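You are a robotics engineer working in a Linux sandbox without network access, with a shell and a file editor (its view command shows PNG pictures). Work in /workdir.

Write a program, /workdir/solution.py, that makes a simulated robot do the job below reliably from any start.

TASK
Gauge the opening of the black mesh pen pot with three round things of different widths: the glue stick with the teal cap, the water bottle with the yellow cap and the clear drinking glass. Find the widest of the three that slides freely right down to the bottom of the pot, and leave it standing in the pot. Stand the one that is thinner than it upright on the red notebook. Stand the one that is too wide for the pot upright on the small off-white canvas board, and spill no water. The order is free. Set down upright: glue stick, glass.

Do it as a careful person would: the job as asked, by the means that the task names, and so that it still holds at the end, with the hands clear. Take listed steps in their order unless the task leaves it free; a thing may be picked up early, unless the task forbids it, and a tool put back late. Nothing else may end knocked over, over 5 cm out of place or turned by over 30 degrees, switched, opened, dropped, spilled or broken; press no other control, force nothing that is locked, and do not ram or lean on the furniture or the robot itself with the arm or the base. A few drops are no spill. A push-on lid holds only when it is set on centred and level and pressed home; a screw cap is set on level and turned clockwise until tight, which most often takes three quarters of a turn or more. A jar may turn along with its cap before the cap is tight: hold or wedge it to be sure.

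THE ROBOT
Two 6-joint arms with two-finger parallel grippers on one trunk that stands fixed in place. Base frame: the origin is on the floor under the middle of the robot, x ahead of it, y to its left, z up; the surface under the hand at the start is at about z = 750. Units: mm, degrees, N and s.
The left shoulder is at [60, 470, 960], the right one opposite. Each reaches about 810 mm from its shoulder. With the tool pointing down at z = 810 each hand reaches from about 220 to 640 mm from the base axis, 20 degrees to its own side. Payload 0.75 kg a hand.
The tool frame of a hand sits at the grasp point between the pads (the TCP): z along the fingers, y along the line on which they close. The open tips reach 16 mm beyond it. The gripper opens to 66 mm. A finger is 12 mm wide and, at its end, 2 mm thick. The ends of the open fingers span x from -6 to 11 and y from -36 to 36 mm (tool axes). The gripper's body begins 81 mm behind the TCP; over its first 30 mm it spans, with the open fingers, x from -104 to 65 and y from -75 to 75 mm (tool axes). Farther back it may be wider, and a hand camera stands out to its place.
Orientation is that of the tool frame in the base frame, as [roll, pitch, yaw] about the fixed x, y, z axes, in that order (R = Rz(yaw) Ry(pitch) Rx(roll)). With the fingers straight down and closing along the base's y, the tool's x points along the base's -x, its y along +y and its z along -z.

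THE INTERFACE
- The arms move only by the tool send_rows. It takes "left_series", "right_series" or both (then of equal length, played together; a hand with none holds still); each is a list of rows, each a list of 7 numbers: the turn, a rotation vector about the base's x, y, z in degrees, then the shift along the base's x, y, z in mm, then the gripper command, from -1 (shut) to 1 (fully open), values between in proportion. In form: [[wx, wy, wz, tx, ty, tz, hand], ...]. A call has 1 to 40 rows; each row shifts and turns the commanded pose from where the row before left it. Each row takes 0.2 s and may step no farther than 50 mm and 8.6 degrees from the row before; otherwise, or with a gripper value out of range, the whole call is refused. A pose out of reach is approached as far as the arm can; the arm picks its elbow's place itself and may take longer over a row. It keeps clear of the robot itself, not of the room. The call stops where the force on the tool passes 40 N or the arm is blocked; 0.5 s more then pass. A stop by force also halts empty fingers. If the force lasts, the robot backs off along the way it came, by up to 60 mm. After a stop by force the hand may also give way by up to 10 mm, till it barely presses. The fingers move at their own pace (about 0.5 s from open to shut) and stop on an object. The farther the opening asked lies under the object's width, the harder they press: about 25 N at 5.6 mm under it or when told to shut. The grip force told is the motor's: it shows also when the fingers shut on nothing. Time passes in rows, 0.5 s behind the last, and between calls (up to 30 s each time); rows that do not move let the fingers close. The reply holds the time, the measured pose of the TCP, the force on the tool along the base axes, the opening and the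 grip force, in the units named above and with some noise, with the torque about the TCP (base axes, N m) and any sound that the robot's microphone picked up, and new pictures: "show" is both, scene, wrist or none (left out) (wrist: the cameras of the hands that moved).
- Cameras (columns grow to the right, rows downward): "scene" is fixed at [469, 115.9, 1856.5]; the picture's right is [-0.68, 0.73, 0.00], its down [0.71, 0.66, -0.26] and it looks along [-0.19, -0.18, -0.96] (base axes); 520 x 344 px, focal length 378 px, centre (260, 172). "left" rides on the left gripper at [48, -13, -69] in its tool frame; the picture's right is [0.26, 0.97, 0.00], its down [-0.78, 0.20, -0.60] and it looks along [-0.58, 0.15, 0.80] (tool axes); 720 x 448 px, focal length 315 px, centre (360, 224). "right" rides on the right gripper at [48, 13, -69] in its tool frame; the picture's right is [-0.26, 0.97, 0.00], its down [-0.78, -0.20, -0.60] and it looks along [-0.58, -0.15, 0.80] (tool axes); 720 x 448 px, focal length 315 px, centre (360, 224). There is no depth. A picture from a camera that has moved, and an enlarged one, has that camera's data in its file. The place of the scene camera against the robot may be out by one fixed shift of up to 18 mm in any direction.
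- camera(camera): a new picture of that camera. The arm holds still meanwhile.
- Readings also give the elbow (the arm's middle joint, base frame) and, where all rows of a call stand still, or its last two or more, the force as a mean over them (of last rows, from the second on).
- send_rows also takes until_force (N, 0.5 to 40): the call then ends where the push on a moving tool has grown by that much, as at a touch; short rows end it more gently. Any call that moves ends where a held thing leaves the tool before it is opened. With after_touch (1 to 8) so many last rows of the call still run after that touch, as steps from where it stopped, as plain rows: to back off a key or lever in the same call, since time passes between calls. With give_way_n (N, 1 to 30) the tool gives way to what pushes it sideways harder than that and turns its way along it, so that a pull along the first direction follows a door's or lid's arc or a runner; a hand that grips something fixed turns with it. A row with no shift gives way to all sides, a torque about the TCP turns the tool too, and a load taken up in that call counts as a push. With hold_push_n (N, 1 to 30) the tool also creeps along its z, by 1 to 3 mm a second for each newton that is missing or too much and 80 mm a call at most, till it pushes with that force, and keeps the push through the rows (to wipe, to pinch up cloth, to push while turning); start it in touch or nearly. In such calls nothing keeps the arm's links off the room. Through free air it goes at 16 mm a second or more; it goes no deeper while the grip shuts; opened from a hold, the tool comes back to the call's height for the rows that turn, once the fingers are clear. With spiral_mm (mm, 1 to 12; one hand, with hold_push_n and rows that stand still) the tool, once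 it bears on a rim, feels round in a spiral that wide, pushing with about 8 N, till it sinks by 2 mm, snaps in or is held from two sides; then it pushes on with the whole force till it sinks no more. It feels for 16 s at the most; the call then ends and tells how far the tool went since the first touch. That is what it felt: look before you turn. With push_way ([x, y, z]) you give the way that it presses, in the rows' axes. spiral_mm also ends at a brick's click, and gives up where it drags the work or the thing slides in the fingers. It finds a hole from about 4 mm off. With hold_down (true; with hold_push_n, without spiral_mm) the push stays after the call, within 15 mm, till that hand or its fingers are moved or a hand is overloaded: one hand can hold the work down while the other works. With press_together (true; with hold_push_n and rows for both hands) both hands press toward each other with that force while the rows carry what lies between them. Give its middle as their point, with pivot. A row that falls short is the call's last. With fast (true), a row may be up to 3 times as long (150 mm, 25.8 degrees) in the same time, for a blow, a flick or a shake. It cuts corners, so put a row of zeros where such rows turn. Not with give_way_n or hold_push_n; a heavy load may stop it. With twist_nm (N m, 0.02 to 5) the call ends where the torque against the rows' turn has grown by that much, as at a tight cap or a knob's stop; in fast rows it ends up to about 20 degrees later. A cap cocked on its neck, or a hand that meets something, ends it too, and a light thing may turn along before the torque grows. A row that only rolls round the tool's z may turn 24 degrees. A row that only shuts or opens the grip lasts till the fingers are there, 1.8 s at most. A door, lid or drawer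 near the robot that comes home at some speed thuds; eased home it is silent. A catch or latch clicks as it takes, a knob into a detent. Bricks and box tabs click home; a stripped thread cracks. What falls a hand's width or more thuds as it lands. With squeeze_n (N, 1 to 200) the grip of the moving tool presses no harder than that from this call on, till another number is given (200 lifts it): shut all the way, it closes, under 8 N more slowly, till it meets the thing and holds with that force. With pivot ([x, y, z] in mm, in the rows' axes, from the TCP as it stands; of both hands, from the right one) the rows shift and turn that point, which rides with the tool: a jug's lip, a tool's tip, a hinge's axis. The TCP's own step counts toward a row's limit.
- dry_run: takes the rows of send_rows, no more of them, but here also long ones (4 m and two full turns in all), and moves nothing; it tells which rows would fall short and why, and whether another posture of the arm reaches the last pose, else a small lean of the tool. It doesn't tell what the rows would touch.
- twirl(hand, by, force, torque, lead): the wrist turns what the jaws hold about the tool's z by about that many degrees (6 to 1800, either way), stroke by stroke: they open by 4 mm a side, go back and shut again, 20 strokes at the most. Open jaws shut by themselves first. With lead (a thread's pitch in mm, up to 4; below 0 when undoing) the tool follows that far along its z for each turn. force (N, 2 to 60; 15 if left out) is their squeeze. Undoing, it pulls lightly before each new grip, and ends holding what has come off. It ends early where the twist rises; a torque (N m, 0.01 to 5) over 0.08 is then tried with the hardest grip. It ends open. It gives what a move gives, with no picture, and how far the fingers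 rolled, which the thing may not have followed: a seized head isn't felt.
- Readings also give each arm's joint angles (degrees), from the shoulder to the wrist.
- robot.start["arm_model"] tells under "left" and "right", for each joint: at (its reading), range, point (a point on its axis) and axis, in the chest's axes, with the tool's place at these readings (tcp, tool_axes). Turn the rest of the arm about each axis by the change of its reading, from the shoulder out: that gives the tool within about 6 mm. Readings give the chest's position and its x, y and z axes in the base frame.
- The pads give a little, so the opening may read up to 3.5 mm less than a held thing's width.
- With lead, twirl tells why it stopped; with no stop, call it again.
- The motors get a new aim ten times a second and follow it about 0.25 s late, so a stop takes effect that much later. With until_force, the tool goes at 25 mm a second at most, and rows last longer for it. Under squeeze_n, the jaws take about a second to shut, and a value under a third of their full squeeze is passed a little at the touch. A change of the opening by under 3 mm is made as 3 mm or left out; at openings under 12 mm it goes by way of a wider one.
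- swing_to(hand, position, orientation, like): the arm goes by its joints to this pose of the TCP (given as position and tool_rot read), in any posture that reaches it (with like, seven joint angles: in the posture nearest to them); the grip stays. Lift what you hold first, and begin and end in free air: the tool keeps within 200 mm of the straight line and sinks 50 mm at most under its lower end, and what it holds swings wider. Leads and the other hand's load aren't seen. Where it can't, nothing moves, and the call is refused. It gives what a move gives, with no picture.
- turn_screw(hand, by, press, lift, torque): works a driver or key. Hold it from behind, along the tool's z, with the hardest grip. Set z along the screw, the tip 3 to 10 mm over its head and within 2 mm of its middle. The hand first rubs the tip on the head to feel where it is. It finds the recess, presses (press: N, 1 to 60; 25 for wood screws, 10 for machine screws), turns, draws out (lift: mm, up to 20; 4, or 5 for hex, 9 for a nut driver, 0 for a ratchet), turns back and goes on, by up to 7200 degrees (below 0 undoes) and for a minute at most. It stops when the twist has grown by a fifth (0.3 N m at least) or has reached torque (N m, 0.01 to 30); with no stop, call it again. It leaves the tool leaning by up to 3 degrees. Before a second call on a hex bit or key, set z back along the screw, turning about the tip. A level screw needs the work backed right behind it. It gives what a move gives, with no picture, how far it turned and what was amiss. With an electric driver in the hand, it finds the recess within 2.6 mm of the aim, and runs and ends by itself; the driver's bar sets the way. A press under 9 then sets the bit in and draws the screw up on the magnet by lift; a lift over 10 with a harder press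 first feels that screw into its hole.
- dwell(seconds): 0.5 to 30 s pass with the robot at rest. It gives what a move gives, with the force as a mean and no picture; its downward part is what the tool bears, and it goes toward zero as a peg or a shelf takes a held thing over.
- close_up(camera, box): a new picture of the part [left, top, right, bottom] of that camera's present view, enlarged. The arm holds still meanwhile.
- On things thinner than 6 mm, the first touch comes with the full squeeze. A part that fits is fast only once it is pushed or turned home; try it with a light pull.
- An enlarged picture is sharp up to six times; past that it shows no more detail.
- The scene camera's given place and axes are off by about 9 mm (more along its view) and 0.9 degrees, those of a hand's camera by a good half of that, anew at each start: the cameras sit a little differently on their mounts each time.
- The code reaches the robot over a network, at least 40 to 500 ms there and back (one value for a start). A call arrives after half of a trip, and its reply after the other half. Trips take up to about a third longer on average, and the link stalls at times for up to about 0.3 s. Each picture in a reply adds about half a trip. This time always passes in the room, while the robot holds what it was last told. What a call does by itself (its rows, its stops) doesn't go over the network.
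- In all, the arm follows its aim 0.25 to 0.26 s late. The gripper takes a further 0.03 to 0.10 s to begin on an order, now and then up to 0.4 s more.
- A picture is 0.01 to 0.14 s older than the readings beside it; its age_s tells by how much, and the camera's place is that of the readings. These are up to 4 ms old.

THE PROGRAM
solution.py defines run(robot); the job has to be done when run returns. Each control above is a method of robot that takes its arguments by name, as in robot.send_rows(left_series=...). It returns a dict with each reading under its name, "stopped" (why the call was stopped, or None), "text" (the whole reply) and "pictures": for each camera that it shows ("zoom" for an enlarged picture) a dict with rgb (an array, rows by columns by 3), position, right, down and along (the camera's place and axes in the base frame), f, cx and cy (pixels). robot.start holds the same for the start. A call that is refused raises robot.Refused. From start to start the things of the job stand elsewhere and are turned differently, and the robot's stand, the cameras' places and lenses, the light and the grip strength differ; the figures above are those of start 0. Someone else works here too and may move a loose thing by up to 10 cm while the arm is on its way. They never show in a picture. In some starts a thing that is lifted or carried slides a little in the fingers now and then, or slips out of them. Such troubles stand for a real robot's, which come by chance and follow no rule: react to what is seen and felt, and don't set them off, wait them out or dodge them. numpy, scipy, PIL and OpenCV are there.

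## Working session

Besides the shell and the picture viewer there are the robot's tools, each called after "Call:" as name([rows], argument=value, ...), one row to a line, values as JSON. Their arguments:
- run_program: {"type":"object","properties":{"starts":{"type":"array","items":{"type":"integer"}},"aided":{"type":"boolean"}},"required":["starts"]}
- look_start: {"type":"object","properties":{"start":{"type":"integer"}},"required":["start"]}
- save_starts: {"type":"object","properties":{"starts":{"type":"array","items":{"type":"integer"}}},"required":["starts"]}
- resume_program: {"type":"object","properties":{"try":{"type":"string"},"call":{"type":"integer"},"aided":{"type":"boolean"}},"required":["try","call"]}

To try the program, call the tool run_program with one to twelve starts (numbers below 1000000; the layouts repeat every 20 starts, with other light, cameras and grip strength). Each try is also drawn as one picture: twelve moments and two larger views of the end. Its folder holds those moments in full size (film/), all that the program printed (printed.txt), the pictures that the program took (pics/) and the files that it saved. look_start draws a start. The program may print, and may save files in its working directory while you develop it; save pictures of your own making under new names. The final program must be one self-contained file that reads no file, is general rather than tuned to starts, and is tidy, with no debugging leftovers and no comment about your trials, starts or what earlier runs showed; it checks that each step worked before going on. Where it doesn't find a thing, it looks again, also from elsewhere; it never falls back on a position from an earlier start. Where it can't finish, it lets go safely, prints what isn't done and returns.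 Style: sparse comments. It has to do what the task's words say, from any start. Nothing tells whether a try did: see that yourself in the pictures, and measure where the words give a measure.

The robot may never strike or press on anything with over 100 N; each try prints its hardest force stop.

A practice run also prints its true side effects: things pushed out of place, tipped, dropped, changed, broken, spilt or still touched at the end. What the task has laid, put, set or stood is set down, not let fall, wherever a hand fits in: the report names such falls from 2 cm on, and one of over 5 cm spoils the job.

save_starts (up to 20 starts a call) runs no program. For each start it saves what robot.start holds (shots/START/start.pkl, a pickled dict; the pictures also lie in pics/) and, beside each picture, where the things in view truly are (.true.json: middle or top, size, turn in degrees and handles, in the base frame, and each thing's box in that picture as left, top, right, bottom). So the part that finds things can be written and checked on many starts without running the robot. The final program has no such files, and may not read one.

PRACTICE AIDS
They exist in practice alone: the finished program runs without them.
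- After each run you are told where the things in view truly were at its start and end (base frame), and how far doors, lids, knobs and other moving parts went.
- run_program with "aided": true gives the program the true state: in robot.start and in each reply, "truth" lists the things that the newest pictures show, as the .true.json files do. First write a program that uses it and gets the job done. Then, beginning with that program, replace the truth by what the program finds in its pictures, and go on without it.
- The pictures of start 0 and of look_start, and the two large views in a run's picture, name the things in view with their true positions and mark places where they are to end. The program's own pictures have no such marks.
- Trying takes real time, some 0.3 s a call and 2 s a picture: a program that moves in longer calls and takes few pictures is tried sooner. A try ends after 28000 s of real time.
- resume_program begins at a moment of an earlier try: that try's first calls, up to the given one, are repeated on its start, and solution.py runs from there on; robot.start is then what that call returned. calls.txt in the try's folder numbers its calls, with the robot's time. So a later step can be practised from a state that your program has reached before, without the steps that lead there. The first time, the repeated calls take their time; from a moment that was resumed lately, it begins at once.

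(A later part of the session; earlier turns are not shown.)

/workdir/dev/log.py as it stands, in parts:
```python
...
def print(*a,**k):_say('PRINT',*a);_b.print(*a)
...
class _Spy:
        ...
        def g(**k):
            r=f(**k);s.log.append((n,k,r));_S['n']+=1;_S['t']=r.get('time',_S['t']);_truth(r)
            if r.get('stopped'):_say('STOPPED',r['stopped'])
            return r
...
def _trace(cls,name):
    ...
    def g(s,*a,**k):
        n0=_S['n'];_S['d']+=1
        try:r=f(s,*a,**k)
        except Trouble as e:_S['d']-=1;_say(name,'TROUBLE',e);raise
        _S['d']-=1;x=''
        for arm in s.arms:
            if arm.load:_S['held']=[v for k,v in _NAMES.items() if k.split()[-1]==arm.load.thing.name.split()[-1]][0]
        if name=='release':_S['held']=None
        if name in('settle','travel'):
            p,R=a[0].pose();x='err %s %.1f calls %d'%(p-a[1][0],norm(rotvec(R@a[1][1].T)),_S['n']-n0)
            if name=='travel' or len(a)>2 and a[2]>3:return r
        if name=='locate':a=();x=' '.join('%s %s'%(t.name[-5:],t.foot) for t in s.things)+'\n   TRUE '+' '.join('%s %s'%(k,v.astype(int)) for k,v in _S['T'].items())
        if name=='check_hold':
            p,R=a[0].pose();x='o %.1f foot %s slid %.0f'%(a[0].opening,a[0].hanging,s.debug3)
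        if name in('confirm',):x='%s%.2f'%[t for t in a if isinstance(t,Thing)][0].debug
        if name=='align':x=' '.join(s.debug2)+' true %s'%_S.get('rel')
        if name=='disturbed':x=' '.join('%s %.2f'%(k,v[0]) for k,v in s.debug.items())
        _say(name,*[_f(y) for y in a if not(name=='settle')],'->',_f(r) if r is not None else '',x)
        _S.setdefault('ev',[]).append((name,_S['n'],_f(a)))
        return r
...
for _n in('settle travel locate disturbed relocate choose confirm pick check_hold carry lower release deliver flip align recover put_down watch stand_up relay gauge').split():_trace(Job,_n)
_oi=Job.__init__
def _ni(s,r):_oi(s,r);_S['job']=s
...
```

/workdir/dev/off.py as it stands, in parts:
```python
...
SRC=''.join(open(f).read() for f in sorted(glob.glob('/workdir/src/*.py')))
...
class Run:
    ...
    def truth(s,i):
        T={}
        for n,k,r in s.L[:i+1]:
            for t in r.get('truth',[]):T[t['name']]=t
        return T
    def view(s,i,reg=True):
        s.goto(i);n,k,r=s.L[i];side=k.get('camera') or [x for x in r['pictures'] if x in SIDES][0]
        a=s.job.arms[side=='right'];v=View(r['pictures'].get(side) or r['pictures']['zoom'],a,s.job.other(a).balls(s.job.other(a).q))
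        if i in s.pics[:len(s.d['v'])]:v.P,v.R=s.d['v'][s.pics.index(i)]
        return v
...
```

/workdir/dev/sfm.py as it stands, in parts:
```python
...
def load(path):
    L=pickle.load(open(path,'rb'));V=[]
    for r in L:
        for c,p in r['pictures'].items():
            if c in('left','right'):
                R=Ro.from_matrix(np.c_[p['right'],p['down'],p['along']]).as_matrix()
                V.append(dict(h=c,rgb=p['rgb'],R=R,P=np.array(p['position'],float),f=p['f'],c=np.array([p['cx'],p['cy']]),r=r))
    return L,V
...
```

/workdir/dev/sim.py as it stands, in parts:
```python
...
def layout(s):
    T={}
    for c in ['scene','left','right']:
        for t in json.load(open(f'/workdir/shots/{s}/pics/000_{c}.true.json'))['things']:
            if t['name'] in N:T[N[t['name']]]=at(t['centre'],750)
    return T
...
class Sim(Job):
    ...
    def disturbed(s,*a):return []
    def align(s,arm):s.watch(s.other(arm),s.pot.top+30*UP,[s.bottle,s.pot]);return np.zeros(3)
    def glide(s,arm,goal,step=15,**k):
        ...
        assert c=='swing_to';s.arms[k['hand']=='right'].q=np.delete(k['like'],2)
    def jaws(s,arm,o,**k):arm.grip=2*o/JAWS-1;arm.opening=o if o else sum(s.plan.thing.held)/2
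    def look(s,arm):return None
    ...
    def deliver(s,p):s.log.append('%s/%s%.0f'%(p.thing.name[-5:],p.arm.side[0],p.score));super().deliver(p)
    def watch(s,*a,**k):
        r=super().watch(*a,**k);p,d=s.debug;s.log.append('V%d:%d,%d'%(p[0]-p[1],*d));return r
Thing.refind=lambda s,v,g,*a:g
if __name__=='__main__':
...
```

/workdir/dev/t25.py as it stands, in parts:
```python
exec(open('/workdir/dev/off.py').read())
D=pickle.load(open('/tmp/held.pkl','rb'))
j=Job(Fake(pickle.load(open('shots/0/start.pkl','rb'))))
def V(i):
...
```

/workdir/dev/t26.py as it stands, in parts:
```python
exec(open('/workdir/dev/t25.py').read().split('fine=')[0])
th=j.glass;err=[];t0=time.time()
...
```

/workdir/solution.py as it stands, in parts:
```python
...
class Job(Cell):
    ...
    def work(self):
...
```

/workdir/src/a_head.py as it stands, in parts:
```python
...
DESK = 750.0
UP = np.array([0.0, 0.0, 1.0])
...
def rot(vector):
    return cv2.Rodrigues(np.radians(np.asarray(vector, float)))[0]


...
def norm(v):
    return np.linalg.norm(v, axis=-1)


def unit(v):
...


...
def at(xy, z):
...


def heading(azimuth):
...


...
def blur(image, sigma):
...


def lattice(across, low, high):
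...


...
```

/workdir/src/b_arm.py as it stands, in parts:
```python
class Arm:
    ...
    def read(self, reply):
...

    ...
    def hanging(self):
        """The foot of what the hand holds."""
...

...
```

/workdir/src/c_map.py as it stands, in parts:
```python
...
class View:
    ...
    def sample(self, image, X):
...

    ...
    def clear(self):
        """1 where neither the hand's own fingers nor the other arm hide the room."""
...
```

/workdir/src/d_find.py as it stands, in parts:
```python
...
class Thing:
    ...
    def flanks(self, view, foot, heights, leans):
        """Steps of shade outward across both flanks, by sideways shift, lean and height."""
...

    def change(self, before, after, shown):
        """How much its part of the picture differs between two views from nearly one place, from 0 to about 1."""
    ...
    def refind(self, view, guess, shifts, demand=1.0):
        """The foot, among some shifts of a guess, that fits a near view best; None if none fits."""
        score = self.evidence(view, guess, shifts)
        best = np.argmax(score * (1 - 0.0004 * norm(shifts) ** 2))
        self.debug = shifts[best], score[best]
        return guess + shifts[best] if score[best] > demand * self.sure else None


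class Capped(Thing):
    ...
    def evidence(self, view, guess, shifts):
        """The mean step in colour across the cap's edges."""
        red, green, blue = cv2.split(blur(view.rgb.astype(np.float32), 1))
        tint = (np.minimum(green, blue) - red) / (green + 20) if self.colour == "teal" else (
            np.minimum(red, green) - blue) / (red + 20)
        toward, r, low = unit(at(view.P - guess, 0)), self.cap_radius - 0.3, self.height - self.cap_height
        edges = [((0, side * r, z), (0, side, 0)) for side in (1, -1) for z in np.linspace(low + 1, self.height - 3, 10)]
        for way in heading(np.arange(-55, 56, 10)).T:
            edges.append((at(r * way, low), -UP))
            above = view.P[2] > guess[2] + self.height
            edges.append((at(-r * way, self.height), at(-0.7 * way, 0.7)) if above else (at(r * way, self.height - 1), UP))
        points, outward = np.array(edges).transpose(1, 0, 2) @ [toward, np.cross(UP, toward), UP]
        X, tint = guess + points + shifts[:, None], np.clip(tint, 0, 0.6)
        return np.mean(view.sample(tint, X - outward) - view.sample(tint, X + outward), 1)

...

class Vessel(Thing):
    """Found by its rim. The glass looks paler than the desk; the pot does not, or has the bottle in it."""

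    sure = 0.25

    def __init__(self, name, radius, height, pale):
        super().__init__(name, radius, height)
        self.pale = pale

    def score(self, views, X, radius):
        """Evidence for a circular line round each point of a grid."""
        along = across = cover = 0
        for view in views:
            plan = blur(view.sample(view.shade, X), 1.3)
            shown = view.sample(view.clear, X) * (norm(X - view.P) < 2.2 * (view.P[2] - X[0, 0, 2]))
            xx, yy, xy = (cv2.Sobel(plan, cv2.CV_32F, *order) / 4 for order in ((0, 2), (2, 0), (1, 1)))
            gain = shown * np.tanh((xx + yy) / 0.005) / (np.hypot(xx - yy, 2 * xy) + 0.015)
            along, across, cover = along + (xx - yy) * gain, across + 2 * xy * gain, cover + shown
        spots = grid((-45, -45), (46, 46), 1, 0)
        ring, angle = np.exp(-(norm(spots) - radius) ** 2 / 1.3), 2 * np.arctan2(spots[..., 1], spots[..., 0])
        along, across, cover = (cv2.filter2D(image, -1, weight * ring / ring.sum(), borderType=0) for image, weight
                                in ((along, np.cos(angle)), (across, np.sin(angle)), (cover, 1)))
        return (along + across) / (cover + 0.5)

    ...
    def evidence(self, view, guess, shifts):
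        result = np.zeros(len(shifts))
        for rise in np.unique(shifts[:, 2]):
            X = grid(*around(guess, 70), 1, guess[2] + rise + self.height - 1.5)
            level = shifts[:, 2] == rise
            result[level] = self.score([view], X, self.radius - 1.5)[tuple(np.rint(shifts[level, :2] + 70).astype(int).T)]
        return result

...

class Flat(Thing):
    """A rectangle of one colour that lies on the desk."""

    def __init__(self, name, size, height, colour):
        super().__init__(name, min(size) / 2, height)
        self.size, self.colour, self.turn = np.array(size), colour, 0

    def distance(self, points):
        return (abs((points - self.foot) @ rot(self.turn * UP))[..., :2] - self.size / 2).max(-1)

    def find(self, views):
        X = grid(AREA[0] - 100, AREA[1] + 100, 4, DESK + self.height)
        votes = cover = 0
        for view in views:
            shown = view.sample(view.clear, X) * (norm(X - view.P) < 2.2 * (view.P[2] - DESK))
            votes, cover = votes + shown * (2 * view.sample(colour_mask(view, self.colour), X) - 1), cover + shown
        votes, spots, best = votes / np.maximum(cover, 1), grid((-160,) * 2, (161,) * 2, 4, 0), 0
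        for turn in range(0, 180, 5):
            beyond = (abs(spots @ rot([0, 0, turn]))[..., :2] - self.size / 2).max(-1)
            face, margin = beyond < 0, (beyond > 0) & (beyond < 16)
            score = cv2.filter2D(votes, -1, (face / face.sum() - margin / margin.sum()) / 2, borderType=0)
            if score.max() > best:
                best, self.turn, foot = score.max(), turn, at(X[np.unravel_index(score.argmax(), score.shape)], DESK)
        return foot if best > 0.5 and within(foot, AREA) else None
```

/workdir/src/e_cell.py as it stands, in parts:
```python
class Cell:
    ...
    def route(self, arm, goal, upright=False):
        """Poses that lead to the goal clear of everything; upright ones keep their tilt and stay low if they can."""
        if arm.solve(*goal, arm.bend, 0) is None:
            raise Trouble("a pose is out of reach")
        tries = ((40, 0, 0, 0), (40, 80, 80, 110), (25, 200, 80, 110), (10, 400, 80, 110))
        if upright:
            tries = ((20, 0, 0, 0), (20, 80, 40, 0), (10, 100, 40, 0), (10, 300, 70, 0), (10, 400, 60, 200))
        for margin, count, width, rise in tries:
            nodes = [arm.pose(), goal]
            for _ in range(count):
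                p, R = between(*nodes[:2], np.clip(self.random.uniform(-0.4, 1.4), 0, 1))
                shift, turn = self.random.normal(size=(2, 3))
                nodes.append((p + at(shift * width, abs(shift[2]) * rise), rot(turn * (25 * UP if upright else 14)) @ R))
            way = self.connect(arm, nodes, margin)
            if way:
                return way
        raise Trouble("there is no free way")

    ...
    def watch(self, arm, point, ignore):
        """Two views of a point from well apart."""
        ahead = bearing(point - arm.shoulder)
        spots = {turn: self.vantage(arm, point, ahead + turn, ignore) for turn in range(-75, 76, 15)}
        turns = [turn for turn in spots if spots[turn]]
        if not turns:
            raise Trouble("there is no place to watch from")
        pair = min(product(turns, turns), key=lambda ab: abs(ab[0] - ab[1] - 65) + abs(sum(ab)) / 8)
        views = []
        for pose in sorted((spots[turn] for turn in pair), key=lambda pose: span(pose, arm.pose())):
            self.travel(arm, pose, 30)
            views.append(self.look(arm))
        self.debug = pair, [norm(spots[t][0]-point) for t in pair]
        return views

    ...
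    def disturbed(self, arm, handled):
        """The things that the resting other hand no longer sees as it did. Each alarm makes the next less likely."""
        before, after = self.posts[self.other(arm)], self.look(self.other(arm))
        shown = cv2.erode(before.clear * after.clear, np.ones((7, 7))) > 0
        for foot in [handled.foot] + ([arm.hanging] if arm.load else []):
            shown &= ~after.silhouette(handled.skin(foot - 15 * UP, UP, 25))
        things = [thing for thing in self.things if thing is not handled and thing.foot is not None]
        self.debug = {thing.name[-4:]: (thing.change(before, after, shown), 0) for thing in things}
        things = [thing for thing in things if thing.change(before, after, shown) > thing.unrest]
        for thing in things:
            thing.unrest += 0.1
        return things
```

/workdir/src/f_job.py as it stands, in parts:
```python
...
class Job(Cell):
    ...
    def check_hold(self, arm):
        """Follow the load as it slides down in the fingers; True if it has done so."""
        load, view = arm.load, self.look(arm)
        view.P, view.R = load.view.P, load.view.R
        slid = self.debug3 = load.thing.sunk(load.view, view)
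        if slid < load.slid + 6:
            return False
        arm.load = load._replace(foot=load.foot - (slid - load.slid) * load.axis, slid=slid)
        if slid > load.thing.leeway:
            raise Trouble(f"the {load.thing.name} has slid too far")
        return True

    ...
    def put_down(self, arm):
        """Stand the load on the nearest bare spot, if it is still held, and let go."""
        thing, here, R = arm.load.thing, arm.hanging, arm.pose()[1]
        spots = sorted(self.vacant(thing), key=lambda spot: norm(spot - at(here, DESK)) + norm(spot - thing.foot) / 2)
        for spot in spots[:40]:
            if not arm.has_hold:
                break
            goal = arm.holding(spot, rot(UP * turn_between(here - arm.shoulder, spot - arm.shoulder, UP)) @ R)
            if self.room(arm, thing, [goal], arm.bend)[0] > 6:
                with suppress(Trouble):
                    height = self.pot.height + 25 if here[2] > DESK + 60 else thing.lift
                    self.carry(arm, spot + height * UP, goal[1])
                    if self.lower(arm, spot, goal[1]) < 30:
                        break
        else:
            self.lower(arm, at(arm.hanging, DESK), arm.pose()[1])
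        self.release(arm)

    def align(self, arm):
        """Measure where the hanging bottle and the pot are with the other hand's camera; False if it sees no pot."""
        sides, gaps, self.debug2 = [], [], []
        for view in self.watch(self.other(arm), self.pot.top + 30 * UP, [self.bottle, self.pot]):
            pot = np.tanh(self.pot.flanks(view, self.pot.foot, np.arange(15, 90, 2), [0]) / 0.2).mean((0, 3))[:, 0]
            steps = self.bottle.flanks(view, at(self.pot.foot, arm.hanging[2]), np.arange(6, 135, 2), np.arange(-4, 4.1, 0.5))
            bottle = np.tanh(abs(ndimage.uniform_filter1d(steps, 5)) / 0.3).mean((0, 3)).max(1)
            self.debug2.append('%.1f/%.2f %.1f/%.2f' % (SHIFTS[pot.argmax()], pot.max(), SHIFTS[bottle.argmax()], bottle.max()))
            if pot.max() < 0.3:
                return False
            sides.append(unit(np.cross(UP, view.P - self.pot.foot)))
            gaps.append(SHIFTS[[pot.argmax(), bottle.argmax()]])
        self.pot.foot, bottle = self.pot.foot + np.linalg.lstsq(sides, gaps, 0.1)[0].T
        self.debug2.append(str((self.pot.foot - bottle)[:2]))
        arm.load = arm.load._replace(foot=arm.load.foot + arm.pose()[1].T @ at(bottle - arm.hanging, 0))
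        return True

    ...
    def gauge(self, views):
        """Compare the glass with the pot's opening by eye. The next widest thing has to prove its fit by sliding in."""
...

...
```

```bash
cd /workdir; cat > dev/t27.py <<'EOF'
# near-view scores with the thing present and absent
exec(open('/workdir/dev/off.py').read())
N={'glue stick':'glue stick','water bottle':'water bottle','glass':'brush water glass'}
D=[]
for path in sorted(sum([glob.glob('runs/%s_start*'%x) for x in sys.argv[1:]],[])):
    try:r=Run(path)
    except Exception as e:print(path,e);continue
    ev=[(n,a) for name,n,a in r.d['ev'] or [] if name=='confirm']
    if path.endswith('027_start123'):ev.append((107,'right glass'))
    for n,a in ev:
        th=[t for t in r.job.things if t.name in a][0];side='right' if 'right' in a else 'left'
        i=[i for i in r.pics if i<=n and r.L[i][1].get('camera')==side][-1];v=r.view(i)
        T=r.truth(i)[N[th.name]];foot=at(T['centre'],T['foot_top_z'][0])
        D.append(dict(path=path,n=i,name=th.name,foot=foot,rgb=v.rgb,clear=v.clear.astype(np.uint8),P=v.P,R=v.R,f=v.f,centre=v.centre))
print(len(D));pickle.dump(D,open('/tmp/conf.pkl','wb'))
EOF
python dev/t27.py 016 017 021 025 026 027
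cat > dev/t28.py <<'EOF'
exec(open('/workdir/dev/t25.py').read().split('fine=')[0].replace('held.pkl','conf.pkl'))
rng=np.random.default_rng(0);sh=lattice(14,-3,3)
for th in (j.glass,j.stick,j.bottle):
    P=[];A=[];E=[]
    for c in D:
        if c['name']!=th.name:continue
        v=V(c);th.refind(v,c['foot'],sh);P.append(th.debug[1]);E.append(th.debug[0])
        for k in range(2):
            th.refind(v,c['foot']+at(heading(rng.uniform(0,360))*rng.uniform(40,100),0),sh);A.append(th.debug[1])
    np.set_printoptions(precision=2)
    print(th.name,len(P),'present',np.percentile(P,[0,2,10,50,90]),'absent',np.percentile(A,[50,75,90,98,100]),'err',np.percentile(norm(np.array(E)[:,:2]),[50,90,100]))
EOF
python dev/t28.py
```

```text
253
glass 85 present [0.23 0.25 0.26 0.35 0.39] absent [0.09 0.15 0.16 0.21 0.25] err [ 3.61  8.17 12.04]
glue stick 91 present [0.17 0.22 0.24 0.3  0.37] absent [0.   0.01 0.01 0.03 0.07] err [5.39 6.08 9.22]
water bottle 77 present [0.15 0.17 0.2  0.27 0.35] absent [0.02 0.05 0.07 0.09 0.1 ] err [ 4.12  6.48 15.81]
```

```bash
cd /workdir; cat > dev/t29.py <<'EOF'
import re
code=open('/workdir/dev/t25.py').read().split('fine=')[0].replace('held.pkl','conf.pkl');exec(code)
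src=SRC[SRC.index('class Vessel'):SRC.index('class Flat')]
sh=lattice(14,-3,3);np.set_printoptions(precision=2)
G=[(c,V(c)) for c in D if c['name']=='glass']
for bl,fl,th0 in[(1.3,.015,.005),(.9,.015,.005),(.9,.03,.01),(1.3,.006,.002),(.7,.03,.01),(1.8,.006,.002)]:
    exec(src.replace('X), 1.3)','X), %g)'%bl).replace('+ 0.015)','+ %g)'%fl).replace('/ 0.005)','/ %g)'%th0));th=Vessel('g',40,92,True);rng=np.random.default_rng(0)
    P=[];A=[];E=[]
    for c,v in G:
        th.refind(v,c['foot'],sh);P.append(th.debug[1]);E.append(th.debug[0])
        th.refind(v,c['foot']+at(heading(rng.uniform(0,360))*rng.uniform(40,100),0),sh);A.append(th.debug[1])
    print(bl,fl,'present',np.percentile(P,[0,2,10,50,90]),'absent',np.percentile(A,[50,75,90,98,100]),'err',np.percentile(norm(np.array(E)[:,:2]),[50,90,100]))
EOF
python dev/t29.py
```

```text
1.3 0.015 present [0.23 0.25 0.26 0.35 0.39] absent [0.07 0.11 0.16 0.18 0.23] err [ 3.61  8.17 12.04]
0.9 0.015 present [0.29 0.29 0.31 0.38 0.42] absent [0.08 0.12 0.14 0.18 0.22] err [ 3.16  7.21 10.  ]
0.9 0.03 present [0.25 0.25 0.27 0.34 0.38] absent [0.06 0.1  0.13 0.17 0.19] err [ 3.16  7.01 10.  ]
1.3 0.006 present [0.28 0.3  0.32 0.41 0.44] absent [0.09 0.14 0.17 0.21 0.25] err [ 3.16  8.17 12.04]
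0.7 0.03 present [0.27 0.27 0.29 0.35 0.39] absent [0.07 0.11 0.13 0.17 0.19] err [3.61 6.59 8.6 ]
1.8 0.006 present [0.22 0.25 0.28 0.37 0.41] absent [0.09 0.14 0.18 0.21 0.27] err [ 4.12  9.11 13.45]
```

```bash
cd /workdir; python - <<'EOF'
def sub(f,a,b):
    s=open(f).read(); assert s.count(a)==1,(f,a,s.count(a)); open(f,'w').write(s.replace(a,b))
sub('src/d_find.py','''            plan = blur(view.sample(view.shade, X), 1.3)
            shown = view.sample(view.clear, X) * (norm(X - view.P) < 2.2 * (view.P[2] - X[0, 0, 2]))
''','''            height = view.P[2] - X[0, 0, 2]
            plan = blur(view.sample(view.shade, X), np.clip(height / 220, 0.8, 1.3))
            shown = view.sample(view.clear, X) * (norm(X - view.P) < 2.2 * height)
''')
sub('src/d_find.py','sure = 0.25','sure = 0.24')
sub('src/f_job.py','''height = self.pot.height + 25 if here[2] > DESK + 60 else thing.lift''','''height = self.pot.height + 25 if here[2] > DESK + 60 else np.clip(here[2] - DESK, 15, thing.lift)''')
EOF
python dev/t28.py; cat dev/t14.py; cat dev/t22.py | head -20
```

```text
glass 85 present [0.3  0.3  0.32 0.39 0.42] absent [0.09 0.13 0.15 0.2  0.22] err [ 3.16  6.59 10.63]
glue stick 91 present [0.17 0.22 0.24 0.3  0.37] absent [0.   0.01 0.01 0.03 0.07] err [5.39 6.08 9.22]
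water bottle 77 present [0.15 0.17 0.2  0.27 0.35] absent [0.02 0.05 0.07 0.09 0.1 ] err [ 4.12  6.48 15.81]
exec(open('/workdir/dev/off.py').read())
for path in sys.argv[1:]:
    r=Run(path);j=r.job;ev=r.d['ev'];A=[n for name,n,a in ev if name=='align'];print(path)
    for n in A:
        m=[k for name,k,a in ev if name=='lower' and k>n][0];side=[a for name,k,a in ev if name=='align'][0].strip('()');arm=j.arms[side=='right'];o=''
        for i in range(n,min(m,n+6)+1):
            r.goto(i);T=r.truth(i);c,l,p=(np.array(T[k]['centre']) for k in('water bottle','lid','pen pot'));P,R=arm.pose()
            if i==n:P0,R0,b0=P,R,2*c-l
            o+=' [%s m%s r%s]'%(np.r_[(2*c-l-p)[:2],c[2]-106-848].astype(int),(P-P0+(R-R0)@R0.T@(-200*UP))[:2].round().astype(int),rotvec(R@R0.T)[:2])
        print(' ',o.replace('  ',' ').replace('[ ','['))
exec(open('/workdir/dev/off.py').read())
import json
rows=[];ims={}
for d in sorted(glob.glob('shots/*'),key=lambda x:int(x[6:])):
    st=pickle.load(open(d+'/start.pkl','rb'));j=Job(Fake(st))
    for arm in j.arms:
        v=View(st['pictures'][arm.side],arm,[]);ims[d[6:]+arm.side[0]]=v.rgb
        F=v.rgb[cv2.erode((v.clear==0).astype(np.uint8),np.ones((25,25)))>0].astype(float);g=F.sum(1);fing=F[g<np.percentile(g,70)].mean(0)
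        for t in json.load(open(f'{d}/pics/000_{arm.side}.true.json'))['things']:
            if t['name']!='small canvas board' or 'box' not in t:continue
            l,u,r,b=t['box'];m=np.zeros(v.rgb.shape[:2],bool);m[u:b,l:r]=1;m&=(v.clear>0)&(v.rgb.max(2)>140)
            if m.sum()>2000:
                w=np.median(v.rgb[m],0);rows.append((d[6:]+arm.side[0],*np.log(w[[0,2]]/w[1])*100,*np.log(fing[[0,2]]/fing[1])*100,fing[1],v.rgb.mean()))
A=np.array([x[1:] for x in rows]);print('std board',A[:,:2].std(0),'after',(A[:,:2]-A[:,2:4]).std(0),'mean',A.mean(0));print(np.percentile(A[:,:2]-A[:,2:4],[0,100],axis=0))
for x in sorted(rows,key=lambda x:x[1]-x[2])[:3]+sorted(rows,key=lambda x:x[1]-x[2])[-4:]:print(x[0],np.array(x[1:]))
K=sorted(ims,key=lambda k:ims[k].mean());sharp=sorted(ims,key=lambda k:cv2.Laplacian(blur(ims[k][...,1].astype(np.float32),1),-1).std()/ims[k].mean())
show=['240r','240l',K[0],K[-1],sharp[0],sharp[1]];print(show);sheet([ims[k][::-1,::-1] for k in show],3,scale=0.7)
```

```bash
cd /workdir; python - <<'EOF'
import re
def sub(f,a,b):
    s=open(f).read(); assert s.count(a)==1,(f,a,s.count(a)); open(f,'w').write(s.replace(a,b))
sub('src/d_find.py','''        self.debug = shifts[best], score[best]
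''','')
sub('src/e_cell.py','''        self.debug = pair, [norm(spots[t][0]-point) for t in pair]
''','')
sub('src/e_cell.py','''        self.debug = {thing.name[-4:]: (thing.change(before, after, shown), 0) for thing in things}
''','')
sub('src/f_job.py','slid = self.debug3 = load','slid = load')
sub('src/f_job.py','sides, gaps, self.debug2 = [], [], []','sides, gaps = [], []')
s=open('src/f_job.py').read();s=''.join(l for l in s.splitlines(True) if 'debug2' not in l);open('src/f_job.py','w').write(s)
sub('dev/log.py',"""x='o %.1f foot %s slid %.0f'%(a[0].opening,a[0].hanging,s.debug3)""","""x='o %.1f foot %s slid %.0f'%(a[0].opening,a[0].hanging,_S['sunk'])""")
sub('dev/log.py',"""x='%s%.2f'%[t for t in a if isinstance(t,Thing)][0].debug""","""x='%s%.2f'%_S['evidence']""")
sub('dev/log.py',"""x=' '.join(s.debug2)+' true %s'%_S.get('rel')""","""x='%s true %s'%((s.pot.foot-a[0].hanging)[:2],_S.get('rel'))""")
sub('dev/log.py',"""x=' '.join('%s %.2f'%(k,v[0]) for k,v in s.debug.items())""","""x=' '.join('%s %.2f'%kv for kv in _S.pop('change',{}).items())""")
sub('dev/log.py',"""_oi=Job.__init__""","""def _tap(cls,name,g):
    f=getattr(cls,name)
    def h(s,*a):r=f(s,*a);g(s,a,r);return r
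    setattr(cls,name,h)
for _c in(Capped,Vessel):
    _tap(_c,'sunk',lambda s,a,r:_S.update(sunk=r));_tap(_c,'evidence',lambda s,a,r:_S.update(evidence=(a[2][r.argmax()],r.max())))
_tap(Thing,'change',lambda s,a,r:_S.setdefault('change',{}).update({s.name[-4:]:r}))
_oi=Job.__init__""")
sub('dev/sim.py',"""    def watch(s,*a,**k):
        r=super().watch(*a,**k);p,d=s.debug;s.log.append('V%d:%d,%d'%(p[0]-p[1],*d));return r
""","""    def check_hold(s,arm):return False
""")
sub('dev/sim.py',"return np.zeros(3)","return True")
EOF
grep -n debug src/*.py; cat src/*.py > /tmp/final.py; awk 'length>120{print FILENAME": "FNR": "length}' src/*.py; python -m pyflakes /tmp/final.py 2>&1 | head; grep -h "MOVED [4-9][0-9]" runs/*/out.txt -l | head -20; (timeout 500 python dev/sim.py plain 0 0 10 > /tmp/s1.txt 2>&1 & timeout 500 python dev/sim.py plain 0 10 20 > /tmp/s2.txt 2>&1; wait); cat /tmp/s1.txt /tmp/s2.txt
```

```text
src/d_find.py: 123: 121
src/d_find.py: 127: 123
src/d_find.py: 199: 122
src/e_cell.py: 66: 121
src/f_job.py: 262: 126
python3.13: No module named pyflakes
runs/015_start15/out.txt
runs/016_start105/out.txt
runs/017_start107/out.txt
Traceback (most recent call last):
  File "/workdir/dev/sim.py", line 50, in <module>
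    try:j.work()
        ~~~~~~^^
  File "SRC", line 1226, in work
  File "SRC", line 1219, in assess
  File "SRC", line 1206, in gauge
  File "SRC", line 614, in rim
  File "SRC", line 614, in <lambda>
  File "SRC", line 598, in score
TypeError: 'NoneType' object is not iterable
Traceback (most recent call last):
  File "/workdir/dev/sim.py", line 50, in <module>
    try:j.work()
        ~~~~~~^^
  File "SRC", line 1226, in work
  File "SRC", line 1219, in assess
  File "SRC", line 1206, in gauge
  File "SRC", line 614, in rim
  File "SRC", line 614, in <lambda>
  File "SRC", line 598, in score
TypeError: 'NoneType' object is not iterable
```

```bash
cd /workdir; python - <<'EOF'
def sub(f,a,b):
    s=open(f).read(); assert s.count(a)==1,(f,a,s.count(a)); open(f,'w').write(s.replace(a,b))
sub('dev/sim.py',"""    def check_hold(""","""    def gauge(s,v):return {s.stick:s.notebook,s.glass:s.board,s.bottle:s.pot}
    def check_hold(""")
sub('src/d_find.py','''        toward, r, low = unit(at(view.P - guess, 0)), self.cap_radius - 0.3, self.height - self.cap_height
        edges = [((0, side * r, z), (0, side, 0)) for side in (1, -1) for z in np.linspace(low + 1, self.height - 3, 10)]
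        for way in heading(np.arange(-55, 56, 10)).T:
            edges.append((at(r * way, low), -UP))
            above = view.P[2] > guess[2] + self.height
            edges.append((at(-r * way, self.height), at(-0.7 * way, 0.7)) if above else (at(r * way, self.height - 1), UP))
''','''        r, low, high = self.cap_radius - 0.3, self.height - self.cap_height, self.height
        toward, above = unit(at(view.P - guess, 0)), view.P[2] > guess[2] + high
        edges = [((0, side * r, z), (0, side, 0)) for side in (1, -1) for z in np.linspace(low + 1, high - 3, 10)]
        for way in heading(np.arange(-55, 56, 10)).T:
            edges.append((at(r * way, low), -UP))
            edges.append((at(-r * way, high), at(-0.7 * way, 0.7)) if above else (at(r * way, high - 1), UP))
''')
sub('src/d_find.py','''            result[level] = self.score([view], X, self.radius - 1.5)[tuple(np.rint(shifts[level, :2] + 70).astype(int).T)]
''','''            i, j = np.rint(shifts[level, :2] + 70).astype(int).T
            result[level] = self.score([view], X, self.radius - 1.5)[i, j]
''')
sub('src/e_cell.py','''                shift, turn = self.random.normal(size=(2, 3))
                nodes.append((p + at(shift * width, abs(shift[2]) * rise), rot(turn * (25 * UP if upright else 14)) @ R))
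''','''                shift, turn = self.random.normal(size=3), self.random.normal(size=3) * (25 * UP if upright else 14)
                nodes.append((p + at(shift * width, abs(shift[2]) * rise), rot(turn) @ R))
''')
sub('src/f_job.py','''            steps = self.bottle.flanks(view, at(self.pot.foot, arm.hanging[2]), np.arange(6, 135, 2), np.arange(-4, 4.1, 0.5))
''','''            steps = self.bottle.flanks(view, at(self.pot.foot, arm.hanging[2]), np.arange(6, 135, 2),
                                       np.arange(-4, 4.1, 0.5))
''')
EOF
(timeout 550 python dev/sim.py plain 0 0 10 > /tmp/s1.txt 2>&1 & timeout 550 python dev/sim.py plain 0 10 20 > /tmp/s2.txt 2>&1; wait); cat /tmp/s1.txt /tmp/s2.txt
```

```text
Traceback (most recent call last):
  File "/workdir/dev/sim.py", line 51, in <module>
    try:j.work()
        ~~~~~~^^
  File "SRC", line 1231, in work
  File "/workdir/dev/sim.py", line 35, in deliver
    def deliver(s,p):s.log.append('%s/%s%.0f'%(p.thing.name[-5:],p.arm.side[0],p.score));super().deliver(p)
                                                                                         ~~~~~~~~~~~~~~~^^^
  File "SRC", line 1199, in deliver
  File "SRC", line 1084, in pick
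TypeError: Sim.jaws() takes 3 positional arguments but 4 were given
Traceback (most recent call last):
  File "/workdir/dev/sim.py", line 51, in <module>
    try:j.work()
        ~~~~~~^^
  File "SRC", line 1231, in work
  File "/workdir/dev/sim.py", line 35, in deliver
    def deliver(s,p):s.log.append('%s/%s%.0f'%(p.thing.name[-5:],p.arm.side[0],p.score));super().deliver(p)
                                                                                         ~~~~~~~~~~~~~~~^^^
  File "SRC", line 1199, in deliver
  File "SRC", line 1084, in pick
TypeError: Sim.jaws() takes 3 positional arguments but 4 were given
```

```bash
cd /workdir; sed -i 's/def jaws(s,arm,o,\*\*k)/def jaws(s,arm,o,*a)/' dev/sim.py; (timeout 550 python dev/sim.py plain 0 0 10 > /tmp/s1.txt 2>&1 & timeout 550 python dev/sim.py plain 0 10 20 > /tmp/s2.txt 2>&1; wait); cat /tmp/s1.txt /tmp/s2.txt
```

```text
0  glass/r33 stick/l30 ottle/r32 least 27 withdraw/clear_hands/glue stick hi 34 5s
1  stick/l34 glass/r35 ottle/l32 least 20 travel/clear_hands/ hi 34 9s
2  glass/r31 stick/l33 ottle/r32 least 25 carry/stand/glass hi 34 7s
3  stick/l34 glass/r35 ottle/r32 least 33 carry/stand/glue stick hi 34 7s
4  stick/l35 glass/r35 ottle/r32 least 30 travel/watch/water bottle hi 34 7s
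5  stick/l33 glass/r31 ottle/r32 least 22 carry/stand/glass hi 34 7s
6  ottle/l32 stick/l30 glass/r31 least 23 travel/clear_hands/ hi 34 9s
7  stick/l30 glass/r34 ottle/r32 least 39 lower/insert/water bottle hi 34 6s
8  ottle/l31 stick/l24 glass/r35 least 23 carry/stand/glue stick hi 34 10s
9  stick/l9 glass/r35 ottle/r32 least 20 pick/deliver/glue stick hi 34 8s
10  ottle/r31 stick/l33 glass/r35 least 30 lower/insert/water bottle hi 34 8s
11  stick/l25 glass/r35 ottle/l32 least 27 travel/pick/glue stick hi 34 8s
12  stick/l35 glass/r30 ottle/r32 least 33 pick/deliver/water bottle hi 34 8s
13  stick/l35 glass/r29 ottle/r32 least 20 carry/stand/glass hi 34 9s
14  stick/l33 glass/r34 ottle/r32 least 24 carry/stand/glass hi 34 8s
15  stick/l33 glass/r34 ottle/r32 least 37 pick/deliver/glue stick hi 34 6s
16  stick/l28 glass/r35 ottle/r32 least 39 lower/insert/water bottle hi 34 6s
17  glass/r30 stick/l32 ottle/l32 least 31 lower/insert/water bottle hi 34 8s
18  stick/l33 glass/r35 ottle/r32 least 34 lower/insert/water bottle hi 34 7s
19  stick/l35 glass/r35 ottle/r32 least 26 travel/pick/glass hi 34 9s
```

```bash
cd /workdir; cat > dev/mix.py <<'EOF'
__name__='x';exec(open('/workdir/dev/sim.py').read())
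L=[layout(n) for n in range(20)];K=list(L[0])
dm={(a,b):min(norm(T[a]-T[b]) for T in L) for a in K for b in K if a<b}
lo={k:np.min([T[k] for T in L],0) for k in K};hi={k:np.max([T[k] for T in L],0) for k in K}
if sys.argv[1]=='0':print({k:int(v) for k,v in dm.items()});print({k:(lo[k][:2],hi[k][:2]) for k in K})
for n in range(int(sys.argv[1]),int(sys.argv[2])):
    rng=np.random.default_rng(n)
    while True:
        T={k:at(rng.uniform(lo[k][:2]-10,hi[k][:2]+10),750) for k in K}
        if all(norm(T[a]-T[b])>0.92*d for (a,b),d in dm.items()):break
    j=Sim(pickle.load(open(f'/workdir/shots/{n%20}/start.pkl','rb')),T);t0=time.time()
    def print(*a):j.log.append('['+' '.join(map(str,a[1:] if a[0].startswith('Look') else a))+']')
    try:j.work()
    except Trouble as e:j.log.append('CRASH %s'%e)
    G=[x for i,x in enumerate(j.log) if x not in j.log[:i]]
    if any('[' in x for x in G) or j.least<6 or j.hi>50:sys.stdout.write('%d %s least %.0f %s hi %.0f %.0fs\n   %s\n'%(n,' '.join(G),j.least,j.where,j.hi,time.time()-t0,' '.join('%s%s'%(k,v[:2].astype(int)) for k,v in T.items())));sys.stdout.flush()
sys.stdout.write('end\n')
EOF
cat src/*.py dev/log.py > solution.py; (nohup python dev/mix.py 0 200 > /tmp/mix1.txt 2>&1 &) ; sleep 1
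```

```text
(no output)
```

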